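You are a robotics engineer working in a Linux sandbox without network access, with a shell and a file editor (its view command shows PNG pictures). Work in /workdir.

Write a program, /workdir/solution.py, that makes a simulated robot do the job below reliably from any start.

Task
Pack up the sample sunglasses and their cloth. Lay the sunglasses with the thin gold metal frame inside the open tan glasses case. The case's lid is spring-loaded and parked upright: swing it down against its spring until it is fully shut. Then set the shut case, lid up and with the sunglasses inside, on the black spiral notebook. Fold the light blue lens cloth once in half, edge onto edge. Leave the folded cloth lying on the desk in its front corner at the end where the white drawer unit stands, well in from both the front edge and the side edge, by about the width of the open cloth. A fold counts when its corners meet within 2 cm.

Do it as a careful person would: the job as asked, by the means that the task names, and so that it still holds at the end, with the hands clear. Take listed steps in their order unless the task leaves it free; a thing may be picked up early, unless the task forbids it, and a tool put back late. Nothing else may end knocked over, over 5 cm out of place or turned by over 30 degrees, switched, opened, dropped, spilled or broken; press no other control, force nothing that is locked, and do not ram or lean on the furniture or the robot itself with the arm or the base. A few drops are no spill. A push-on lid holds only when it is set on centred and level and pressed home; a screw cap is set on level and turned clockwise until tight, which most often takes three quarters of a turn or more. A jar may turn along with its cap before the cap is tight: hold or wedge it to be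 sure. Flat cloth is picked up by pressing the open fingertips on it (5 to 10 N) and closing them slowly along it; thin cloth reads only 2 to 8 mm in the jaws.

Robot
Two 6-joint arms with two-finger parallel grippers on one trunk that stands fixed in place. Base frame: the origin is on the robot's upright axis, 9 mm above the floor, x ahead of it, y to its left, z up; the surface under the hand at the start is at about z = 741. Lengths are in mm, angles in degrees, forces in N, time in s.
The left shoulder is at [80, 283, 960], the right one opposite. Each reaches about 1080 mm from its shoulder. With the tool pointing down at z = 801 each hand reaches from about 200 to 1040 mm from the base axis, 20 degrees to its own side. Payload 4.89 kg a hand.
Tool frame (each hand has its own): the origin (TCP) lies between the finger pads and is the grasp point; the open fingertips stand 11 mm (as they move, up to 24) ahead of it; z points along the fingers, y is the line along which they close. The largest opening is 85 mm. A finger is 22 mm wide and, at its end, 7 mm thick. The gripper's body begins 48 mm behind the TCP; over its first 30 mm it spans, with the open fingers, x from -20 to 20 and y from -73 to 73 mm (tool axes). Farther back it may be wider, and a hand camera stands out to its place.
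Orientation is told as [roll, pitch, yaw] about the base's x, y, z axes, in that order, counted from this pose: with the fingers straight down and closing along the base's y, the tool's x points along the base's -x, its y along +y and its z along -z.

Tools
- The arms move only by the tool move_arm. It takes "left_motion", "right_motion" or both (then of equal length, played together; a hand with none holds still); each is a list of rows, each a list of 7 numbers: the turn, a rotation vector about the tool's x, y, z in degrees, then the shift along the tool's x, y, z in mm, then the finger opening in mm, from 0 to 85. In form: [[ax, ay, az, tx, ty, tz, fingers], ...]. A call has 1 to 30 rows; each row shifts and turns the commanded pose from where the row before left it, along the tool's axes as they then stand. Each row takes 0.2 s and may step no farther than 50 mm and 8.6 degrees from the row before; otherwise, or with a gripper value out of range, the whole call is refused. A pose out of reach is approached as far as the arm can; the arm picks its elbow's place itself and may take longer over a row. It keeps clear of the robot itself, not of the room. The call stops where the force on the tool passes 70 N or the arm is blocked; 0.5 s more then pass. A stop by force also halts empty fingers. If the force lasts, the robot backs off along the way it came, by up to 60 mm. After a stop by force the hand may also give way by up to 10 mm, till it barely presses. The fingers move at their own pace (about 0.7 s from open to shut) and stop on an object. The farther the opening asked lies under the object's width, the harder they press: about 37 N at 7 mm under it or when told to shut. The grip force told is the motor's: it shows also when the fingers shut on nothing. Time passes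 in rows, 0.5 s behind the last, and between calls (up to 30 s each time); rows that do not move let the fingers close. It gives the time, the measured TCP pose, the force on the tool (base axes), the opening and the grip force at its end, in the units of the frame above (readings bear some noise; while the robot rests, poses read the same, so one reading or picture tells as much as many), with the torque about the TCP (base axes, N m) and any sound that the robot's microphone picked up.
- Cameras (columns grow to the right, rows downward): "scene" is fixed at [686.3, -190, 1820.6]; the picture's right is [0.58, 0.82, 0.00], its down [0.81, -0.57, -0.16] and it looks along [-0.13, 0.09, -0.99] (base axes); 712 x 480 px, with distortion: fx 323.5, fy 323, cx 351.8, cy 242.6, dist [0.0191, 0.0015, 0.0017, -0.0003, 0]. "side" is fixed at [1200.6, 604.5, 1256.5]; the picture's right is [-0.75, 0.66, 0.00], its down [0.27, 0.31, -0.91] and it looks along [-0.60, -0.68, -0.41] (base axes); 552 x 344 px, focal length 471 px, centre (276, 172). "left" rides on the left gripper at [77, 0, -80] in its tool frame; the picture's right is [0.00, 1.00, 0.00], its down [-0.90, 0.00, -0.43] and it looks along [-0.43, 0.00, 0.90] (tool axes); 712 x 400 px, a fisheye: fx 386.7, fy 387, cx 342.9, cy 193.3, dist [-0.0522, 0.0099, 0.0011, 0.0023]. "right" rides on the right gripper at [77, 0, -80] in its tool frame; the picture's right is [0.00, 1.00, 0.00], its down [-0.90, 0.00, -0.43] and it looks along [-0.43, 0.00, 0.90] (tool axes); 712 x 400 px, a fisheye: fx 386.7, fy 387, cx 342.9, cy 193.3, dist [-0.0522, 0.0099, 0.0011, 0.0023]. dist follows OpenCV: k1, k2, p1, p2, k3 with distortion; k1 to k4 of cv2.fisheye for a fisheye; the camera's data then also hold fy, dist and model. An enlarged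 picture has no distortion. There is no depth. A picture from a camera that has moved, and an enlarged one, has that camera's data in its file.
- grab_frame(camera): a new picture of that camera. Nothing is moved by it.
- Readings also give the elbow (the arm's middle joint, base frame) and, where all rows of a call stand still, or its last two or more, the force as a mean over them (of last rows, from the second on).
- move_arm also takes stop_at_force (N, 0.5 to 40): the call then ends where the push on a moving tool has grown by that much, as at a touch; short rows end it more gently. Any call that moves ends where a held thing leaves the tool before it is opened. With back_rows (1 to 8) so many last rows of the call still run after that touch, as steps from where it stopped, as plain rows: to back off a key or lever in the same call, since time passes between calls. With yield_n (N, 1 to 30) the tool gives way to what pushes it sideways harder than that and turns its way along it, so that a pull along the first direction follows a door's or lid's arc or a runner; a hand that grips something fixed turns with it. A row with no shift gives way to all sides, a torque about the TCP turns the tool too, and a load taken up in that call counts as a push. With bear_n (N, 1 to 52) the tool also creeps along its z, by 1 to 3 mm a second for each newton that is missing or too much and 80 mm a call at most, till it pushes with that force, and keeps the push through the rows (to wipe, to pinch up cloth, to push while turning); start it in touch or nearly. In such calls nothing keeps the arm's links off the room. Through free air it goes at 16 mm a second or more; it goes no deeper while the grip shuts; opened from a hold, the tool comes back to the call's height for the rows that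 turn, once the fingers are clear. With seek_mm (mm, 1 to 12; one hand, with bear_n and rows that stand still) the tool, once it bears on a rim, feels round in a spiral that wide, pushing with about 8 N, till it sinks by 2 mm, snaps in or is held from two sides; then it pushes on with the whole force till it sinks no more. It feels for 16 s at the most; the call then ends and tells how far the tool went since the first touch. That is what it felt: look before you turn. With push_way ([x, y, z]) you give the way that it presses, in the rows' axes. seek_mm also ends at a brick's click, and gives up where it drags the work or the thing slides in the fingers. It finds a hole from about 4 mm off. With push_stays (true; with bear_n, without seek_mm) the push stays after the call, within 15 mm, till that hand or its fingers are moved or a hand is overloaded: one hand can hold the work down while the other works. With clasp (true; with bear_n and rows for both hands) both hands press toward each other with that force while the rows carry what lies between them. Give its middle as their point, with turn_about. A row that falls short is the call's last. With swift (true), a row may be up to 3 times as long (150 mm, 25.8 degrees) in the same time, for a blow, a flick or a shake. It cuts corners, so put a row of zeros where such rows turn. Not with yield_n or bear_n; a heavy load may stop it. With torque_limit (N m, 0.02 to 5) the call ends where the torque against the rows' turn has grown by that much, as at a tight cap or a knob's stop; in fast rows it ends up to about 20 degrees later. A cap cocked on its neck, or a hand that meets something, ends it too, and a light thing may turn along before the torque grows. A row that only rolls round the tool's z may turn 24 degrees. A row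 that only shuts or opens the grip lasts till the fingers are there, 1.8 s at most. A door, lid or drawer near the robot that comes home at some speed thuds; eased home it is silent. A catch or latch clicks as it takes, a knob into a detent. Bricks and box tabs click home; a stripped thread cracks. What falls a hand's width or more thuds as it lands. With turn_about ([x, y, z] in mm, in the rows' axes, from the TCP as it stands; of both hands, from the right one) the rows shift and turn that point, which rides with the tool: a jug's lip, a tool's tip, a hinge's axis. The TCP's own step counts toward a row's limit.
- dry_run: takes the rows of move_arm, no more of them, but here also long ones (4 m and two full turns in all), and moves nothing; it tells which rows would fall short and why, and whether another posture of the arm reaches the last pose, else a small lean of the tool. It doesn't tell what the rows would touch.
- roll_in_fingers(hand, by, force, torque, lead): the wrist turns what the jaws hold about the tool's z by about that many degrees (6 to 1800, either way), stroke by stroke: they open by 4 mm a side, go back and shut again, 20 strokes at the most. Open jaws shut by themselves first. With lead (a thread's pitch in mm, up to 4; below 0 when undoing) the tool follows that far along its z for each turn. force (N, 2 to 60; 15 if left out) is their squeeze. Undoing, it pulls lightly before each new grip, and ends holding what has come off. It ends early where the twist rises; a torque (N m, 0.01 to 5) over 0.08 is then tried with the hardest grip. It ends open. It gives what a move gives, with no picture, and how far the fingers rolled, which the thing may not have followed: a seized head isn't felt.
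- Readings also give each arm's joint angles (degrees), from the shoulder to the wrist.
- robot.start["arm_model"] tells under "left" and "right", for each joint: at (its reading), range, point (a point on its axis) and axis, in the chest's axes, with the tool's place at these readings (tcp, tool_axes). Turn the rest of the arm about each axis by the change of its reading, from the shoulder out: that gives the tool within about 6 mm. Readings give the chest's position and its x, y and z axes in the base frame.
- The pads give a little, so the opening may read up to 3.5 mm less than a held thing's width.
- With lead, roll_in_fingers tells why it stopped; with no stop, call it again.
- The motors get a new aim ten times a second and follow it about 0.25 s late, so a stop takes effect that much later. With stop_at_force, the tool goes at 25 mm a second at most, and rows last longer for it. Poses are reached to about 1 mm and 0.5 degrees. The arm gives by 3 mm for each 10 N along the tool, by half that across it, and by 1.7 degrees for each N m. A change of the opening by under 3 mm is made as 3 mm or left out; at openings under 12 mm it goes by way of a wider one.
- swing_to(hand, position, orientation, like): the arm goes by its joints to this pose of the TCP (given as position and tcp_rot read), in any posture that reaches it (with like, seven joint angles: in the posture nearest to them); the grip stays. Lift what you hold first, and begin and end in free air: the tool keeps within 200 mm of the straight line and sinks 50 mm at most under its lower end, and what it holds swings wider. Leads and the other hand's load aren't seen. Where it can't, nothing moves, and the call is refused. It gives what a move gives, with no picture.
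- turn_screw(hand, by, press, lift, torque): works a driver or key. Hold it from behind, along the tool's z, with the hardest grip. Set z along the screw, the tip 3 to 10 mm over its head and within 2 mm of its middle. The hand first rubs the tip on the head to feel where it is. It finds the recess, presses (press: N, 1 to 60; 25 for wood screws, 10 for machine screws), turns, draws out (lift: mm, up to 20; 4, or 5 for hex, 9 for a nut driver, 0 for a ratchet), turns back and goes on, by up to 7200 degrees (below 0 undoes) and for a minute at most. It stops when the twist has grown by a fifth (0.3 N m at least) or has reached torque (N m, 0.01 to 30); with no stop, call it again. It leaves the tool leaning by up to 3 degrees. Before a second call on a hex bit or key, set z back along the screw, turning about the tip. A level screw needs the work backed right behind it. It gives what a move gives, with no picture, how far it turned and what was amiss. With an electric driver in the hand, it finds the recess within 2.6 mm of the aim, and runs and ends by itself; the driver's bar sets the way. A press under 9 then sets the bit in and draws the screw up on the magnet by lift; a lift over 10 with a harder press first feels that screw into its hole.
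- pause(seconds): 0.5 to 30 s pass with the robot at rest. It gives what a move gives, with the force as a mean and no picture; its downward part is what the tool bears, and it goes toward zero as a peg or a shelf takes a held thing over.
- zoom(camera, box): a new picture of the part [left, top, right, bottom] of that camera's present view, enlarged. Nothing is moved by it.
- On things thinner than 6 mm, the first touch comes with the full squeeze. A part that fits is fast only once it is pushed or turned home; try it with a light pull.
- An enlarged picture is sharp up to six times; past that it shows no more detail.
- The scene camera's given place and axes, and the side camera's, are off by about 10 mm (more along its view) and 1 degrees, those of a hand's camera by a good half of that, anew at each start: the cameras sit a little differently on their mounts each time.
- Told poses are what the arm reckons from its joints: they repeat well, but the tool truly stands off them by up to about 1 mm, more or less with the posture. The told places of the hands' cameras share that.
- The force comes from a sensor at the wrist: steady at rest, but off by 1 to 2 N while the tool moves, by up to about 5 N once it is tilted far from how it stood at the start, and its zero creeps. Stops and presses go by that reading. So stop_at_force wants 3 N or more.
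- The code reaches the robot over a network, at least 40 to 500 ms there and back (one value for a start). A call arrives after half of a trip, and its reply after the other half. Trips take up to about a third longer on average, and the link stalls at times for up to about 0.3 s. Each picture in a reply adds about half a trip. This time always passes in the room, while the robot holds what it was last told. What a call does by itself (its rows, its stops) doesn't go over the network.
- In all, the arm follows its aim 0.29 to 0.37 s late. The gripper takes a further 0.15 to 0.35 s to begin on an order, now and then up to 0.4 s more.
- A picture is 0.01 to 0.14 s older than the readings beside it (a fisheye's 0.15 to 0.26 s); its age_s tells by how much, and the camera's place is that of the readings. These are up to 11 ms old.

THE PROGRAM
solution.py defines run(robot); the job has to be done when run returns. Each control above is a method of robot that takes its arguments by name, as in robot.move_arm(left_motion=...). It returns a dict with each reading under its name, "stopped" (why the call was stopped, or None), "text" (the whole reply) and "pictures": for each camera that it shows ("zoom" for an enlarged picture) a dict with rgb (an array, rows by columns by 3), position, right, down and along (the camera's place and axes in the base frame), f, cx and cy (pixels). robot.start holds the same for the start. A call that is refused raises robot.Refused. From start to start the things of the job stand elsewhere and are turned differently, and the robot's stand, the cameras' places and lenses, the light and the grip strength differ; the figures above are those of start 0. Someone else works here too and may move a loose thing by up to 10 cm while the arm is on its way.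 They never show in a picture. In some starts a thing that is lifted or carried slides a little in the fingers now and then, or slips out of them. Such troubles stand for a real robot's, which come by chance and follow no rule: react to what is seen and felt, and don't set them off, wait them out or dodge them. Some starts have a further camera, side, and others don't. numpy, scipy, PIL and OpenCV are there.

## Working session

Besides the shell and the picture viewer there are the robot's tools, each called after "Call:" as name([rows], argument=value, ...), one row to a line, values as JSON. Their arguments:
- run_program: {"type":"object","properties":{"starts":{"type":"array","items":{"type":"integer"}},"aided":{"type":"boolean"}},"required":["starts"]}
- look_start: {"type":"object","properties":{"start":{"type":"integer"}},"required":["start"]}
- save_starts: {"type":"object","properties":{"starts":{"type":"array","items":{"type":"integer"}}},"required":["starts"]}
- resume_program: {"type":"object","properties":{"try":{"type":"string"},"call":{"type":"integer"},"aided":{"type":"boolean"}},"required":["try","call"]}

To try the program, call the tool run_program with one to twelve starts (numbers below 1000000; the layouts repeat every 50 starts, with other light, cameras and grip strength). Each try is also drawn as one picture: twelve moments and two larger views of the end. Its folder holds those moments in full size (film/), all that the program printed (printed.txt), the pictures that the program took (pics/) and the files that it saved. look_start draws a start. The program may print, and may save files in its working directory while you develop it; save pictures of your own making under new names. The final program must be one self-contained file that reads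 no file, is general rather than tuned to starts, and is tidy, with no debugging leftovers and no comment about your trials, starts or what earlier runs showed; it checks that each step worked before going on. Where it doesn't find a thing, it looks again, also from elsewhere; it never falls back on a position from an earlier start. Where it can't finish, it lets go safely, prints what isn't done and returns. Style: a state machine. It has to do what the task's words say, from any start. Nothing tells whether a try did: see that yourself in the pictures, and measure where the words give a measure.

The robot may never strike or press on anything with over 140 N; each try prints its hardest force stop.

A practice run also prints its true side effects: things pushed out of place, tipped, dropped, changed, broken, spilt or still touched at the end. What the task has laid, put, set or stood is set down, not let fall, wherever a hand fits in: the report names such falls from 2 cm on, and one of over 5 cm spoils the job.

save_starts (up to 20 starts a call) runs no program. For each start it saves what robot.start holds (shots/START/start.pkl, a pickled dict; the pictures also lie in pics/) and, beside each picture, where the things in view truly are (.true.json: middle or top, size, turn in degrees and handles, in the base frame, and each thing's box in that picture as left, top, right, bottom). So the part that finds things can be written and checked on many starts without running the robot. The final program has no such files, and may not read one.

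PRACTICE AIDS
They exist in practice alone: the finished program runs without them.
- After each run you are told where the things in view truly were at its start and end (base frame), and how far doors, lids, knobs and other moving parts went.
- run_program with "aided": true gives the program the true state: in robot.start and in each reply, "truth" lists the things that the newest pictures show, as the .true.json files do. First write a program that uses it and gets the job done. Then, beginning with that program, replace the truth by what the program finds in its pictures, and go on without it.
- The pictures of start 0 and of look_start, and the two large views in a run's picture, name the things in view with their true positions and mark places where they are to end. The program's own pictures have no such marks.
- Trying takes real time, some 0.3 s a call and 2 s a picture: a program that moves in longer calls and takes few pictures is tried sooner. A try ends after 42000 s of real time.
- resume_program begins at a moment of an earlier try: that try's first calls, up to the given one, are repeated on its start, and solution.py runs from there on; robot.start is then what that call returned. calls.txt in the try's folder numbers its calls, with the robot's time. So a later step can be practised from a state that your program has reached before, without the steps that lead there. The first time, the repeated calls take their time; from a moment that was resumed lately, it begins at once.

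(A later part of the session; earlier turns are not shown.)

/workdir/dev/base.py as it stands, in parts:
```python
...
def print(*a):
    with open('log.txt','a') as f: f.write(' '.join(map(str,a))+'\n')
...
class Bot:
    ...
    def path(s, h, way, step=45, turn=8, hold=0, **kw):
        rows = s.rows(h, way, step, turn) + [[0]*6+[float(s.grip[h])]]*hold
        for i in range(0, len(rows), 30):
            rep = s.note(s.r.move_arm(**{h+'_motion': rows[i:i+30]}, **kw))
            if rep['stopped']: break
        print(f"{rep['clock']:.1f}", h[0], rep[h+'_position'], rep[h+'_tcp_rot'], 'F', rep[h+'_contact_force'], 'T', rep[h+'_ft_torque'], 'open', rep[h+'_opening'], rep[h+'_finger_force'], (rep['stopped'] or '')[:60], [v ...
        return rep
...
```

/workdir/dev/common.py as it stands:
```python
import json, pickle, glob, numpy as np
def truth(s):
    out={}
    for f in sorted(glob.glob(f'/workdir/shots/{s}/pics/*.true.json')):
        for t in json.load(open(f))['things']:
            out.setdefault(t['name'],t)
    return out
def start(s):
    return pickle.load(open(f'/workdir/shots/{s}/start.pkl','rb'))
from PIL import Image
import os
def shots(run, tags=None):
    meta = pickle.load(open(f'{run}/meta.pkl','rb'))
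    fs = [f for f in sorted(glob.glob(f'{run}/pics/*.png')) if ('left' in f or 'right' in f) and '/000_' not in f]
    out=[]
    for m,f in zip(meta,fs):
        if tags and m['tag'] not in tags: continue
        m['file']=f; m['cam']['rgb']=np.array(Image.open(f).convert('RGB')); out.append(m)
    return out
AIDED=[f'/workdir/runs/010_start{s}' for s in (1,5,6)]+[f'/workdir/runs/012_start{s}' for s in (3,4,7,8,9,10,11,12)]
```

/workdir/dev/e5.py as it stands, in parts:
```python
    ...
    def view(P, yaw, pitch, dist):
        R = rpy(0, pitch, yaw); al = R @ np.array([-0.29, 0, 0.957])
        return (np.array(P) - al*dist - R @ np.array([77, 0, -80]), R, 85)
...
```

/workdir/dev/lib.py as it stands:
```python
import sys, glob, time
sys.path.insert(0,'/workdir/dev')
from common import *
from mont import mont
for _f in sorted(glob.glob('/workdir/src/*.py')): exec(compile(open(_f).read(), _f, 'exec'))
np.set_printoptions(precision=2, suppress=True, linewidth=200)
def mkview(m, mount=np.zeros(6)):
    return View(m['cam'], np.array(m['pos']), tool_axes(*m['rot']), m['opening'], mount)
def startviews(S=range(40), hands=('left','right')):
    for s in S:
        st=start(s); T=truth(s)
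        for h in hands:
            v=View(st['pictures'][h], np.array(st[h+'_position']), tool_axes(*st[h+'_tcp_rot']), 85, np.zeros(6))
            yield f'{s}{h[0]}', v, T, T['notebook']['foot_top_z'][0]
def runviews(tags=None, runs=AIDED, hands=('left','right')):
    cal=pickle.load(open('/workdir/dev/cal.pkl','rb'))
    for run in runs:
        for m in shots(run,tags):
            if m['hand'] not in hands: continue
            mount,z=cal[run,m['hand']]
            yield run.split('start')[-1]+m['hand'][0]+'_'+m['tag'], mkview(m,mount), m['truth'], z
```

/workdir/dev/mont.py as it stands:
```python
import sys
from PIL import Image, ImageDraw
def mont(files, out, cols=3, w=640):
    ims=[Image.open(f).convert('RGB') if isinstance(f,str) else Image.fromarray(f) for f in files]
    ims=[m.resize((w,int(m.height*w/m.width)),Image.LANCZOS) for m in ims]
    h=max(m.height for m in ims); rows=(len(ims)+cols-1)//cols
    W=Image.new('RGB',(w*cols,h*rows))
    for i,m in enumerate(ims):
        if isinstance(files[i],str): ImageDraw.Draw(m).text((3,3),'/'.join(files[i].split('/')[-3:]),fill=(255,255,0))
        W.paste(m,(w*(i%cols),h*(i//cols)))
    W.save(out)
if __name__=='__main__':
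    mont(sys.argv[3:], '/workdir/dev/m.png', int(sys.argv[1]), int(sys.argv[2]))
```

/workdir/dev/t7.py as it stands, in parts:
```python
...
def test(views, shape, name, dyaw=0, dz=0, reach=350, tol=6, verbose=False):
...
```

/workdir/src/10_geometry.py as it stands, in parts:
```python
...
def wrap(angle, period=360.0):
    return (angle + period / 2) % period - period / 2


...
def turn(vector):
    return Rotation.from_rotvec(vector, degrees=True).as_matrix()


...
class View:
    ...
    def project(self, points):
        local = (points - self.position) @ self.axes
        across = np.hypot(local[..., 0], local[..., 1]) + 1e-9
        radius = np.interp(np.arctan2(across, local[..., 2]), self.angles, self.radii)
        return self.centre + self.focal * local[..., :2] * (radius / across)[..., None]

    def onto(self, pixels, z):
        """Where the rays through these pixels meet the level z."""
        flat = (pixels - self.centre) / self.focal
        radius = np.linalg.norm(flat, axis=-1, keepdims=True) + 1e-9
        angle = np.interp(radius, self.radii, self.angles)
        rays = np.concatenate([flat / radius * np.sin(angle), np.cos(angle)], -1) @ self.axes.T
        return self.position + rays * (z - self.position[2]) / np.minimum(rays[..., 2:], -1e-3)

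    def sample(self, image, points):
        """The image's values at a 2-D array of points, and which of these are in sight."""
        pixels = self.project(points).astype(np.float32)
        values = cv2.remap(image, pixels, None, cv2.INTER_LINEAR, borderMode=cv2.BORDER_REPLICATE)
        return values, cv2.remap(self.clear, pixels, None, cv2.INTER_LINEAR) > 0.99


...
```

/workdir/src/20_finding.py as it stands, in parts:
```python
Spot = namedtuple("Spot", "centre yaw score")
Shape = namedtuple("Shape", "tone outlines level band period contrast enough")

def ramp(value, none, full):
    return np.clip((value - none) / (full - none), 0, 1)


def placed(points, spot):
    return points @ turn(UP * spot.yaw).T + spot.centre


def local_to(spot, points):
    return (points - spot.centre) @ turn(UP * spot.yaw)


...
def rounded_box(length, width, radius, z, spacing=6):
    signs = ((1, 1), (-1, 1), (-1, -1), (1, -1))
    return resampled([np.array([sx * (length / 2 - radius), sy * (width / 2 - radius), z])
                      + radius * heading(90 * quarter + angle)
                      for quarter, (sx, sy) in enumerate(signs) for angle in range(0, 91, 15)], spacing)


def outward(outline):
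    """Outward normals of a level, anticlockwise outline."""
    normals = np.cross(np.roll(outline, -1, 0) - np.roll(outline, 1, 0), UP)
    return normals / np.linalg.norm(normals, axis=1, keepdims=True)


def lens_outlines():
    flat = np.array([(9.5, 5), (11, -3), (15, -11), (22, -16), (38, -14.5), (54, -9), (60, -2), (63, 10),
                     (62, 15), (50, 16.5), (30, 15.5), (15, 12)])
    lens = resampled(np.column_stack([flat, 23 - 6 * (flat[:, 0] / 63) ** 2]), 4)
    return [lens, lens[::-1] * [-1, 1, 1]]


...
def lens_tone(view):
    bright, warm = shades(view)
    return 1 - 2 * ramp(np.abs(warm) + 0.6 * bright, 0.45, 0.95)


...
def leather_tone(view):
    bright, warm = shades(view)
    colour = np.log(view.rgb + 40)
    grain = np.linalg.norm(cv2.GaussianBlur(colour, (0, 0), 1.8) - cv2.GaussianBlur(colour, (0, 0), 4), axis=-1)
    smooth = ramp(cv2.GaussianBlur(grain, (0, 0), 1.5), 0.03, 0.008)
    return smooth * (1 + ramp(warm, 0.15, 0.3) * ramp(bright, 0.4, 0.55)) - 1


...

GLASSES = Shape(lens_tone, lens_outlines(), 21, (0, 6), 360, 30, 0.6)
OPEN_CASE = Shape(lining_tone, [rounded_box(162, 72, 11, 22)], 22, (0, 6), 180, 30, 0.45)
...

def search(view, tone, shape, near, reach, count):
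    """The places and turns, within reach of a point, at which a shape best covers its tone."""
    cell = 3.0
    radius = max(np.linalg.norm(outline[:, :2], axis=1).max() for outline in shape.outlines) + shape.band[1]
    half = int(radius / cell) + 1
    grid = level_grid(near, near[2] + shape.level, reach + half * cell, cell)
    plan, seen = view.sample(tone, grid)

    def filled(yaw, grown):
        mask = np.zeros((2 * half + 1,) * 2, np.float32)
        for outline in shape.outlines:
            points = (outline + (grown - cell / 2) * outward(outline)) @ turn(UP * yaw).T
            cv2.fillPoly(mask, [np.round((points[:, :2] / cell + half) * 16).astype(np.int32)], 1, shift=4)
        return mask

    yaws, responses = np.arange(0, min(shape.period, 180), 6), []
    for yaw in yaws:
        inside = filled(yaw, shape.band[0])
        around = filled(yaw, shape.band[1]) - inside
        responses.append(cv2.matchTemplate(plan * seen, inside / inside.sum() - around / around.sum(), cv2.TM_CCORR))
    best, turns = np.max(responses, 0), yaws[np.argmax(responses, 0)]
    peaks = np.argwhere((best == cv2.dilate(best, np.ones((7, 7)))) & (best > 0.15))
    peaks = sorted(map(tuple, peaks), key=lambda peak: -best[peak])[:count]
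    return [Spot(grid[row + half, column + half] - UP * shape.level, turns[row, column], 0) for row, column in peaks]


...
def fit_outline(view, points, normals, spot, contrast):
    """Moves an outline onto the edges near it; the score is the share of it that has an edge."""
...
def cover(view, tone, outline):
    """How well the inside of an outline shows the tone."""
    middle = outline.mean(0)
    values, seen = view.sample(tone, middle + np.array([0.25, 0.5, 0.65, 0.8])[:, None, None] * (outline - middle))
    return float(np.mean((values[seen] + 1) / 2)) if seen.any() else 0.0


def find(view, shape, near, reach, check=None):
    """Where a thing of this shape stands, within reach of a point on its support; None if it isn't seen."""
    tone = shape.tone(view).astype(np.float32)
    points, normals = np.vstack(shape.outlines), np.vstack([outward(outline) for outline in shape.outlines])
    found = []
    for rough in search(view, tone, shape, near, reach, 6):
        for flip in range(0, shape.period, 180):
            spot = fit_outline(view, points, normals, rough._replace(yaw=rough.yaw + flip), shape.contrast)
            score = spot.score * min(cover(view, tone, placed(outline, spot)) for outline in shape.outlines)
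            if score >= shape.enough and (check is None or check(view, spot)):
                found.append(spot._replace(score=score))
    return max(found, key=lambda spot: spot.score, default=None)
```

```bash
cd /workdir && python3 - <<'EOF'
p='/workdir/src/20_finding.py'; s=open(p).read()
s=s[:s.index('def find(view')]
s=s.replace('''Shape = namedtuple("Shape", "tone outlines level band period contrast enough")''','''Shape = namedtuple("Shape", "name tone outlines level band period contrast enough judge")''')
a=s.index('GLASSES = Shape'); b=s.index('def search(')
s=s[:a]+s[b:]
s=s.replace('''    return 1 - 2 * ramp(np.abs(warm) + 0.6 * bright, 0.45, 0.95)''','''    return cv2.erode(1 - 2 * ramp(np.abs(warm) + 0.6 * bright, 0.4, 0.9), np.ones((3, 3)))''')
s+='''def find(view, shape, near, reach):
    """Where a thing of this shape stands, within reach of a point on its support; None if it isn't seen."""
    tone = shape.tone(view).astype(np.float32)
    found = []
    for rough in search(view, tone, shape, near, reach, 6):
        for flip in range(0, shape.period, 180):
            spot = fit_outline(view, *edges_of(shape), rough._replace(yaw=rough.yaw + flip), shape.contrast)
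            covered = min(cover(view, tone, placed(outline, spot)) for outline in shape.outlines)
            spot = spot._replace(score=spot.score * covered)
            found.append(shape.judge(view, tone, spot) if shape.judge else spot)
    return max((spot for spot in found if spot.score >= shape.enough), key=lambda spot: spot.score, default=None)


def edges_of(shape):
    return np.vstack(shape.outlines), np.vstack([outward(outline) for outline in shape.outlines])


def judge_gold_frame(view, tone, spot):
    """Keeps a pair of dark patches only if a light, yellow bridge joins them and a light rim runs round them."""
    points, normals = edges_of(GLASSES)
    rim, _ = view.sample(tone, placed(points + np.arange(4)[:, None, None] * normals, spot))
    bridge = placed(np.array([[(x, y, 23) for x in range(-6, 7, 2)] for y in range(8, 14)]), spot)
    light, _ = view.sample(tone, bridge)
    red, green, blue = view.sample(view.soft, bridge)[0].mean((0, 1))
    gold = ramp(light.min(0).mean(), 0.3, -0.3) * ramp(green / (red + 1), 0.45, 0.55) * ramp(green - blue, 0, 10)
    return spot._replace(score=spot.score * gold * ramp(np.mean(rim.min(0) < 0.6), 0.5, 0.8))


def lid_axes(angle):
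    return turn([-angle, 0, 0])


def lid_edges(angle):
    """The outline of the lid's lining and its normals, in the case's frame."""
    points, normals = edges_of(OPEN_CASE)
    return (points - HINGE) @ lid_axes(angle).T + HINGE, normals @ lid_axes(angle).T


def lid_angle(view, tone, case):
    """How far the lid of this case stands open, and how well the picture bears that out."""
    fits = [(0.0, 0)]
    for angle in range(30, 116, 2):
        sight = local_to(case, view.position) - HINGE
        if sight @ lid_axes(angle)[:, 2] < -0.12 * np.linalg.norm(sight):
            points, normals = lid_edges(angle)
            (inner, outer), seen = view.sample(tone, placed(points + np.array([[[-5]], [[4]]]) * normals, case))
            fits.append((np.mean(ramp(inner, -1, 1) * ramp(inner - outer, 0, 1.5) * seen.all(0)), angle))
    return max(fits)[::-1]


def judge_raised_lid(view, tone, spot):
    """Turns a dark opening so that the hinge is at its +y side, and marks it down if no lid stands there."""
    sides = [spot, spot._replace(yaw=wrap(spot.yaw + 180))]
    proofs = [lid_angle(view, tone, side)[1] for side in sides]
    return sides[np.argmax(proofs)]._replace(score=spot.score * (0.6 + 0.4 * ramp(max(proofs), 0.3, 0.7)))


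HINGE = np.array([0.0, 39.5, 22.0])
GLASSES = Shape("gold sunglasses", lens_tone, lens_outlines(), 21, (-2, 4), 360, 25, 0.45, judge_gold_frame)
OPEN_CASE = Shape("open case", lining_tone, [rounded_box(162, 72, 11, 22)], 22, (0, 6), 180, 30, 0.33, judge_raised_lid)
SHUT_CASE = Shape("shut case", leather_tone, [rounded_box(167, 77, 14, 38)], 38, (-5, 5), 180, 7, 0.5, None)
NOTEBOOK = Shape("notebook", notebook_tone, [rounded_box(210, 152, 3, 12)], 12, (0, 12), 180, 20, 0.45, None)
OPEN_CLOTH = Shape("lens cloth", cloth_tone, [rounded_box(150, 150, 1, 1)], 1, (0, 10), 90, 30, 0.6, None)
'''
open(p,'w').write(s)
EOF
cd dev && cat > t9.py <<'EOF'
from t7 import *
test(runviews(('cal1','cal2','survey','case','ghover','glow')),GLASSES,'gold sunglasses')
test(runviews(('filled',)),GLASSES,'gold sunglasses',dz=3,verbose=True)
test(startviews(hands=['left']),GLASSES,'gold sunglasses',tol=22)
test(runviews(('cal1','cal2','survey','case','filled','chigh'),hands=['left']),OPEN_CASE._replace(period=180),'tan glasses case')
test(startviews(hands=['left']),OPEN_CASE,'tan glasses case',tol=22)
test(startviews(hands=['right']),NOTEBOOK,'notebook',90,tol=25)
print('false shut', sorted(round(float(getattr(find(v,SHUT_CASE._replace(enough=.1),np.array([*v.onto(v.centre,z)[:2],z]),250),'score',0)),2) for n,v,T,z in runviews(('cal1','survey','case','ghover','glow'),hands=['left'])))
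EOF
python3 t9.py
```

```text
== gold sunglasses
1l_cal1 BAD [10.   -2.43  1.4 ] score 0.79 vis 0.76
1r_survey NONE vis 1.00
5l_cal1 NONE vis 1.00
5r_survey BAD [-590.42  625.8  -156.69] score 0.21 vis 0.86
6r_survey NONE vis 1.00
3l_cal1 BAD [  -0.06    2.85 -179.43] score 0.57 vis 0.97
3l_survey ok  [-0.7  -0.85  1.18] score 0.49 vis 1.00
3r_survey NONE vis 1.00
4r_survey BAD [ 217.12 -348.44  -48.18] score 0.09 vis 1.00
7r_cal2 BAD [343.35 359.32 -36.43] score 0.37 vis 0.00
7r_survey NONE vis 1.00
8r_survey NONE vis 1.00
9l_cal1 BAD [  0.84   7.13 176.75] score 0.41 vis 1.00
9r_survey BAD [559.54 668.3  -71.19] score 0.21 vis 1.00
10l_cal1 ok  [ 0.69 -4.63 -1.8 ] score 0.48 vis 1.00
10r_survey NONE vis 1.00
11l_cal1 BAD [-0.62 -0.7  -9.34] score 0.33 vis 1.00
11r_survey NONE vis 1.00
12r_survey NONE vis 1.00
39 of 99 mean [ 0.51 -0.19  0.1   0.76] sd [1.32 1.22 0.94 0.13] min [-2.48 -4.63 -1.8   0.48] max [5.24 2.48 2.55 0.99] 0.17s
== gold sunglasses
1l_filled ok  [-3.2  -0.35 -2.05] score 0.64 vis 1.00
5l_filled ok  [ 1.23 -2.24  1.08] score 0.76 vis 1.00
6l_filled BAD [  19.67   37.68 -178.74] score 0.32 vis 1.00
3l_filled ok  [ 0.73 -1.82  0.09] score 0.84 vis 1.00
4l_filled ok  [ 1.61 -0.28  2.81] score 0.55 vis 1.00
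7l_filled ok  [ 0.62 -3.68 -1.41] score 0.71 vis 1.00
8l_filled ok  [ 0.29 -3.71 -1.84] score 0.60 vis 1.00
10l_filled NONE vis 1.00
6 of 8 mean [ 0.21 -2.01 -0.22  0.68] sd [1.58 1.39 1.75 0.1 ] min [-3.2  -3.71 -2.05  0.55] max [ 1.61 -0.28  2.81  0.84] 0.18s
== gold sunglasses
0l BAD [-54.53  42.99 106.05] score 0.25 vis 1.00
11l BAD [-256.26  531.86  -83.08] score 0.31 vis 0.99
20l ok  [ 1.46 17.06  1.5 ] score 0.24 vis 1.00
36l ok  [ 4.58 -3.44 -0.21] score 0.34 vis 1.00
4 of 40 mean [2.99 4.05 0.16 0.47] sd [3.53 9.24 0.94 0.19] min [-1.77 -5.82 -1.09  0.24] max [ 7.7  17.06  1.5   0.71] 0.17s
== tan glasses case
5l_chigh BAD [ 2.53 72.87  0.28] score 0.51 vis 0.76
4l_chigh BAD [-3.82 72.41  0.1 ] score 0.48 vis 0.70
10l_chigh BAD [-4.36 76.79 -0.13] score 0.51 vis 0.72
12l_cal1 BAD [   5.61 -241.79   39.13] score 0.23 vis 0.35
42 of 60 mean [-0.1   0.4   0.17  0.89] sd [1.03 0.71 0.43 0.15] min [-2.18 -0.84 -0.49  0.49] max [3.41 2.4  1.19 1.  ] 0.15s
== tan glasses case
3l BAD [13.09 41.78 -0.52] score 0.26 vis 0.41
9l BAD [ 5.58 59.93  0.83] score 0.32 vis 0.43
11l BAD [  23.15 -362.37   13.05] score 0.28 vis 0.00
31l BAD [-42.31  30.37  83.44] score 0.23 vis 0.18
16 of 40 mean [1.41 1.01 0.13 0.92] sd [3.82 4.97 0.54 0.12] min [ -5.36 -11.57  -0.81   0.5 ] max [6.2  8.6  1.61 1.  ] 0.14s
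== notebook
19r BAD [-38.87 -34.32 -89.7 ] score 0.52 vis 0.52
4 of 40 mean [-2.97 -2.34  0.42  0.78] sd [5.86 6.04 0.73 0.13] min [-9.78 -8.32 -0.79  0.64] max [6.17 6.34 1.16 0.98] 0.14s
false shut [0.24, 0.27, 0.29, 0.29, 0.3, 0.3, 0.31, 0.31, 0.31, 0.33, 0.34, 0.34, 0.34, 0.34, 0.34, 0.35, 0.35, 0.35, 0.36, 0.36, 0.36, 0.36, 0.37, 0.38, 0.39, 0.4, 0.4, 0.41, 0.42, 0.42, 0.42, 0.42, 0.43, 0.44, 0.44, 0.47, 0.47, 0.47, 0.48, 0.49, 0.5, 0.5, 0.51, 0.51, 0.51, 0.51, 0.52, 0.52, 0.52, 0.52, 0.54, 0.54, 0.56, 0.58, 0.58]
```

```bash
cd /workdir && python3 - <<'EOF'
p='/workdir/src/20_finding.py'; s=open(p).read()
s=s.replace('''    return cv2.erode(1 - 2 * ramp(np.abs(warm) + 0.6 * bright, 0.4, 0.9), np.ones((3, 3)))''','''    light = np.abs(warm) + 0.6 * bright
    wires = cv2.morphologyEx(light, cv2.MORPH_TOPHAT, np.ones((9, 9)))
    return cv2.erode(1 - 2 * ramp(light + wires, 0.45, 0.9), np.ones((3, 3)))''')
s=s.replace('''score=spot.score * covered)''','''score=spot.score * ramp(covered, *shape.covered))''')
s=s.replace('period contrast enough','period contrast covered enough')
s=s.replace('360, 25, 0.45,','360, 20, (0.2, 0.6), 0.5,').replace('180, 30, 0.33,','180, 30, (0.3, 0.75), 0.35,').replace('180, 7, 0.5,','180, 7, (0.3, 0.8), 0.5,').replace('180, 20, 0.45,','180, 20, (0.2, 0.8), 0.45,').replace('90, 30, 0.6,','90, 30, (0.6, 0.9), 0.6,')
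s=s.replace("ramp(warm, 0.15, 0.3) * ramp(bright, 0.4, 0.55))","ramp(warm, 0.15, 0.3) * ramp(bright, 0.4, 0.55) * ramp(warm / (bright + 0.01), 1.05, 0.88))")
open(p,'w').write(s)
EOF
cd dev && cat > t9.py <<'EOF'
from t7 import *
test(runviews(('cal1','cal2','survey','case','ghover','glow'),hands=['left']),GLASSES,'gold sunglasses')
test(runviews(('filled',)),GLASSES,'gold sunglasses',dz=3,verbose=True)
test(startviews(hands=['left']),GLASSES,'gold sunglasses',tol=22)
R=[AIDED[i] for i in (0,1,2,6,8)]
test(runviews(('shut','shover','slow'),R),SHUT_CASE,'tan glasses case')
print('false shut', sorted(round(float(getattr(find(v,SHUT_CASE._replace(enough=.1),np.array([*v.onto(v.centre,z)[:2],z]),250),'score',0)),2) for n,v,T,z in runviews(('cal1','survey','case','ghover','glow'),hands=['left'])))
EOF
python3 t9.py; cd ..; python3 - <<'EOF'
import sys; sys.path.insert(0,'/workdir/dev')
from lib import *
mont([v.rgb.astype(np.uint8)[:330,150:540] for n,v,T,z in runviews(('folded',))],'/workdir/dev/m.png',4,480)
for n,v,T,z in runviews(('folded',)): print(n,(np.array(T['lens cloth']['own_corners'])-[0,0,z]).tolist())
EOF
```

```text
== gold sunglasses
1l_cal1 BAD [ 9.99 -2.43  1.46] score 0.85 vis 0.76
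5l_cal1 NONE vis 1.00
9l_cal1 BAD [  0.71   7.04 176.79] score 0.60 vis 1.00
10l_cal1 ok  [ 0.69 -4.62 -1.78] score 0.55 vis 1.00
11l_cal1 BAD [-0.13 -0.68 -9.1 ] score 0.32 vis 1.00
40 of 66 mean [ 0.49 -0.15  0.1   0.89] sd [1.32 1.23 0.92 0.09] min [-2.48 -4.62 -1.78  0.55] max [5.24 2.55 2.55 1.  ] 0.18s
== gold sunglasses
1l_filled ok  [-1.41 -0.96 -2.23] score 0.86 vis 1.00
5l_filled ok  [ 1.15 -2.14  0.86] score 0.87 vis 1.00
6l_filled ok  [-0.32  0.24 -2.5 ] score 0.66 vis 1.00
3l_filled ok  [ 0.65 -1.6   0.15] score 0.90 vis 1.00
4l_filled ok  [-0.44  2.48 -0.12] score 0.79 vis 1.00
7l_filled ok  [ 0.62 -3.67 -1.39] score 0.73 vis 1.00
8l_filled ok  [ 0.47 -1.97  0.67] score 0.87 vis 1.00
10l_filled ok  [ 0.97 -1.29  0.72] score 0.36 vis 1.00
8 of 8 mean [ 0.21 -1.11 -0.48  0.75] sd [0.81 1.71 1.28 0.17] min [-1.41 -3.67 -2.5   0.36] max [1.15 2.48 0.86 0.9 ] 0.17s
== gold sunglasses
0l BAD [-54.56  43.14 106.02] score 0.43 vis 1.00
11l BAD [-256.67  532.55  -83.35] score 0.43 vis 0.99
20l BAD [   0.08   17.88 -174.83] score 0.29 vis 1.00
36l ok  [ 4.39 -3.27 -0.21] score 0.53 vis 1.00
3 of 40 mean [ 3.45 -0.25 -0.29  0.72] sd [3.94 6.17 0.61 0.16] min [-1.77 -5.82 -1.07  0.53] max [7.74 8.35 0.42 0.93] 0.16s
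== tan glasses case
12 of 15 mean [-1.2   0.28  0.33  0.87] sd [1.37 1.17 0.73 0.04] min [-3.58 -1.7  -1.09  0.81] max [1.52 2.47 1.26 0.97] 0.14s
false shut [0.2, 0.21, 0.28, 0.29, 0.29, 0.29, 0.3, 0.31, 0.32, 0.34, 0.34, 0.34, 0.34, 0.36, 0.36, 0.37, 0.37, 0.37, 0.38, 0.38, 0.39, 0.39, 0.39, 0.4, 0.41, 0.41, 0.44, 0.44, 0.44, 0.45, 0.45, 0.45, 0.46, 0.46, 0.47, 0.47, 0.47, 0.47, 0.48, 0.48, 0.48, 0.5, 0.51, 0.51, 0.52, 0.52, 0.53, 0.53, 0.54, 0.55, 0.58, 0.6, 0.63, 0.64, 0.68]
1r_folded [[543.0, -8.0, 0.0], [568.0, -148.0, 0.0], [557.0, -154.0, 0.0], [530.0, -7.0, 0.0]]
5r_folded [[505.0, -42.0, 1.0], [526.0, -182.0, 1.0], [516.0, -188.0, 1.0], [493.0, -40.0, 1.0]]
6r_folded [[553.0, -85.0, 0.0], [576.0, -225.0, 0.0], [573.0, -230.0, 0.0], [550.0, -82.0, 0.0]]
3r_folded [[472.0, -136.0, 0.0], [468.0, -279.0, 0.0], [468.0, -283.0, 0.0], [472.0, -133.0, 0.0]]
4r_folded [[499.0, -150.0, 1.0], [496.0, -292.0, 1.0], [496.0, -297.0, 1.0], [499.0, -147.0, 1.0]]
7r_folded [[461.0, -225.0, 0.0], [560.0, -328.0, 22.0], [567.0, -326.0, 0.0], [459.0, -222.0, 0.0]]
8r_folded [[519.0, -105.0, 1.0], [529.0, -247.0, 21.0], [536.0, -250.0, 1.0], [519.0, -101.0, 1.0]]
10r_folded [[532.0, -90.0, 1.0], [527.0, -234.0, 1.0], [527.0, -237.0, 0.0], [532.0, -87.0, 0.0]]
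```

View /workdir/dev/m.png

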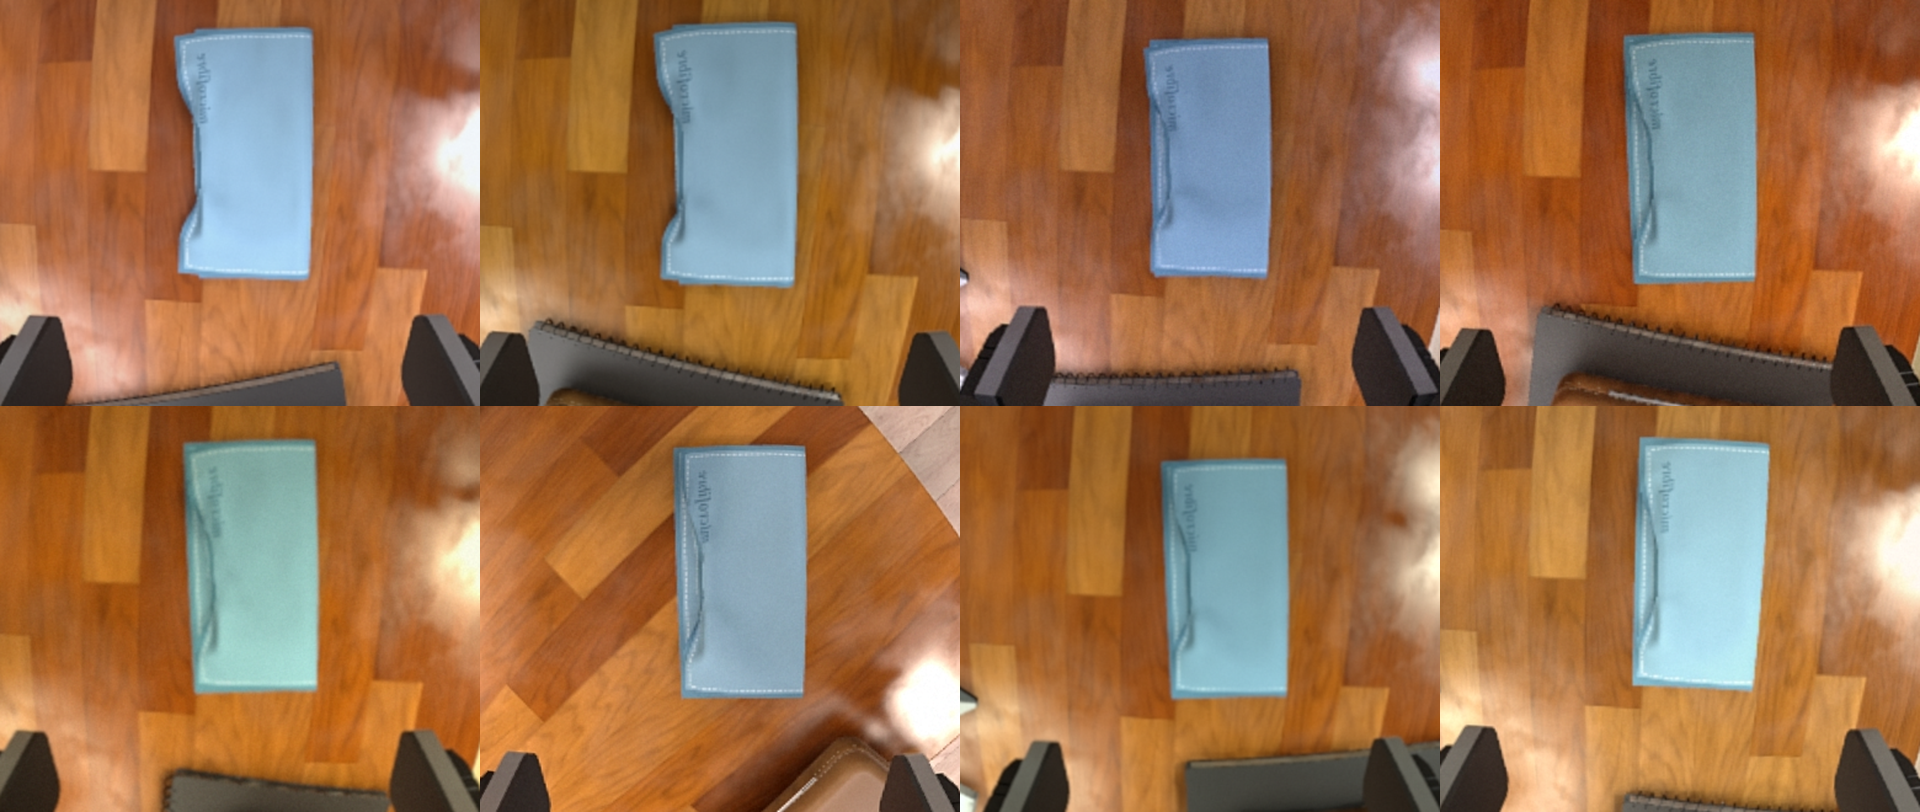

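```bash
cd /workdir && ls runs/012_start8 runs/012_start8/film; tail -8 runs/012_start8/log.txt | cut -c1-330; python3 - <<'EOF'
import sys; sys.path.insert(0,'/workdir/dev')
from lib import *
ims=[]
for n,v,T,z in runviews(('folded',),[AIDED[5],AIDED[6],AIDED[8]]):
    print(T['lens cloth'])
    im=cv2.resize(v.rgb.astype(np.uint8),None,fx=3,fy=3,interpolation=cv2.INTER_CUBIC)
    for i,p in enumerate(v.project(np.array(T['lens cloth']['own_corners']))): cv2.circle(im,tuple((p*3+1).astype(int)),3,[(255,0,0),(255,255,0),(0,255,0),(0,0,255)][i],-1)
    ims.append(im[:820,780:1380])
mont(ims,'/workdir/dev/m.png',3,600)
EOF
```

```text
runs/012_start8:
calls.txt
film
film.png
log.txt
meta.pkl
pics
printed.txt
solution.py

runs/012_start8/film:
00_0s.png
01_13s.png
02_20s.png
03_31s.png
04_45s.png
05_56s.png
06_68s.png
07_75s.png
08_87s.png
09_102s.png
10_108s.png
11_116s.png
108.5 r [503.7, -177.3, 824.3] [39.5, 0.1, 95.5] F [-1.0, 1.0, 0.7] T [-0.14, -0.15, 0.12] open 1.6 22.9  
    lens cloth {'centre': [483.0, -180.0, 773.0], 'own_corners': [[512.0, -118.0, 794.0], [476.0, -250.0, 821.0], [533.0, -250.0, 756.0], [518.0, -101.0, 756.0]], 'top_z': 821.0, 'lies_open': 0.52}
      MOVED lens cloth [ 483. -180.  773.] [ 490. -180.  759.] None None
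110.6 r [523.5, -176.0, 784.3] [45.0, 0.2, 95.5] F [-1.0, 1.2, 0.6] T [-0.15, -0.13, 0.17] open 1.6 23.0  
112.4 r [523.5, -176.0, 784.3] [45.0, 0.2, 95.5] F [-1.0, 1.4, 0.9] T [-0.16, -0.15, 0.19] open 13.5 0.0  
114.2 r [552.1, -172.9, 812.2] [45.0, 0.2, 95.5] F [-1.2, 1.4, 1.0] T [-0.16, -0.17, 0.15] open 13.5 0.1  
116.3 r [499.9, -150.4, 940.7] [0.2, 10.0, 95.3] F [-0.5, -0.5, -0.4] T [0.05, -0.08, 0.01] open 85.3 0.0  
    lens cloth {'centre': [491.0, -180.0, 757.0], 'own_corners': [[519.0, -105.0, 756.0], [529.0, -247.0, 776.0], [536.0, -250.0, 756.0], [519.0, -101.0, 756.0]], 'top_z': 776.0, 'lies_open': 0.53}
{'name': 'lens cloth', 'centre': [488.0, -301.0, 744.0], 'corners': [[567.0, -326.0, 742.0], [459.0, -222.0, 742.0], [407.0, -276.0, 745.0], [515.0, -380.0, 743.0]], 'top_z': 764.0, 'own_corners': [[461.0, -225.0, 742.0], [560.0, -328.0, 764.0], [567.0, -326.0, 742.0], [459.0, -222.0, 742.0]], 'lies_open': 0.53}
{'name': 'lens cloth', 'centre': [491.0, -180.0, 757.0], 'corners': [[536.0, -250.0, 756.0], [519.0, -101.0, 756.0], [445.0, -110.0, 758.0], [462.0, -259.0, 757.0]], 'top_z': 776.0, 'own_corners': [[519.0, -105.0, 756.0], [529.0, -247.0, 776.0], [536.0, -250.0, 756.0], [519.0, -101.0, 756.0]], 'lies_open': 0.53}
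{'name': 'lens cloth', 'centre': [493.0, -161.0, 742.0], 'corners': [[527.0, -237.0, 740.0], [532.0, -87.0, 740.0], [457.0, -84.0, 743.0], [452.0, -234.0, 742.0]], 'top_z': 749.0, 'own_corners': [[532.0, -90.0, 741.0], [527.0, -234.0, 741.0], [527.0, -237.0, 740.0], [532.0, -87.0, 740.0]], 'lies_open': 0.53}
```

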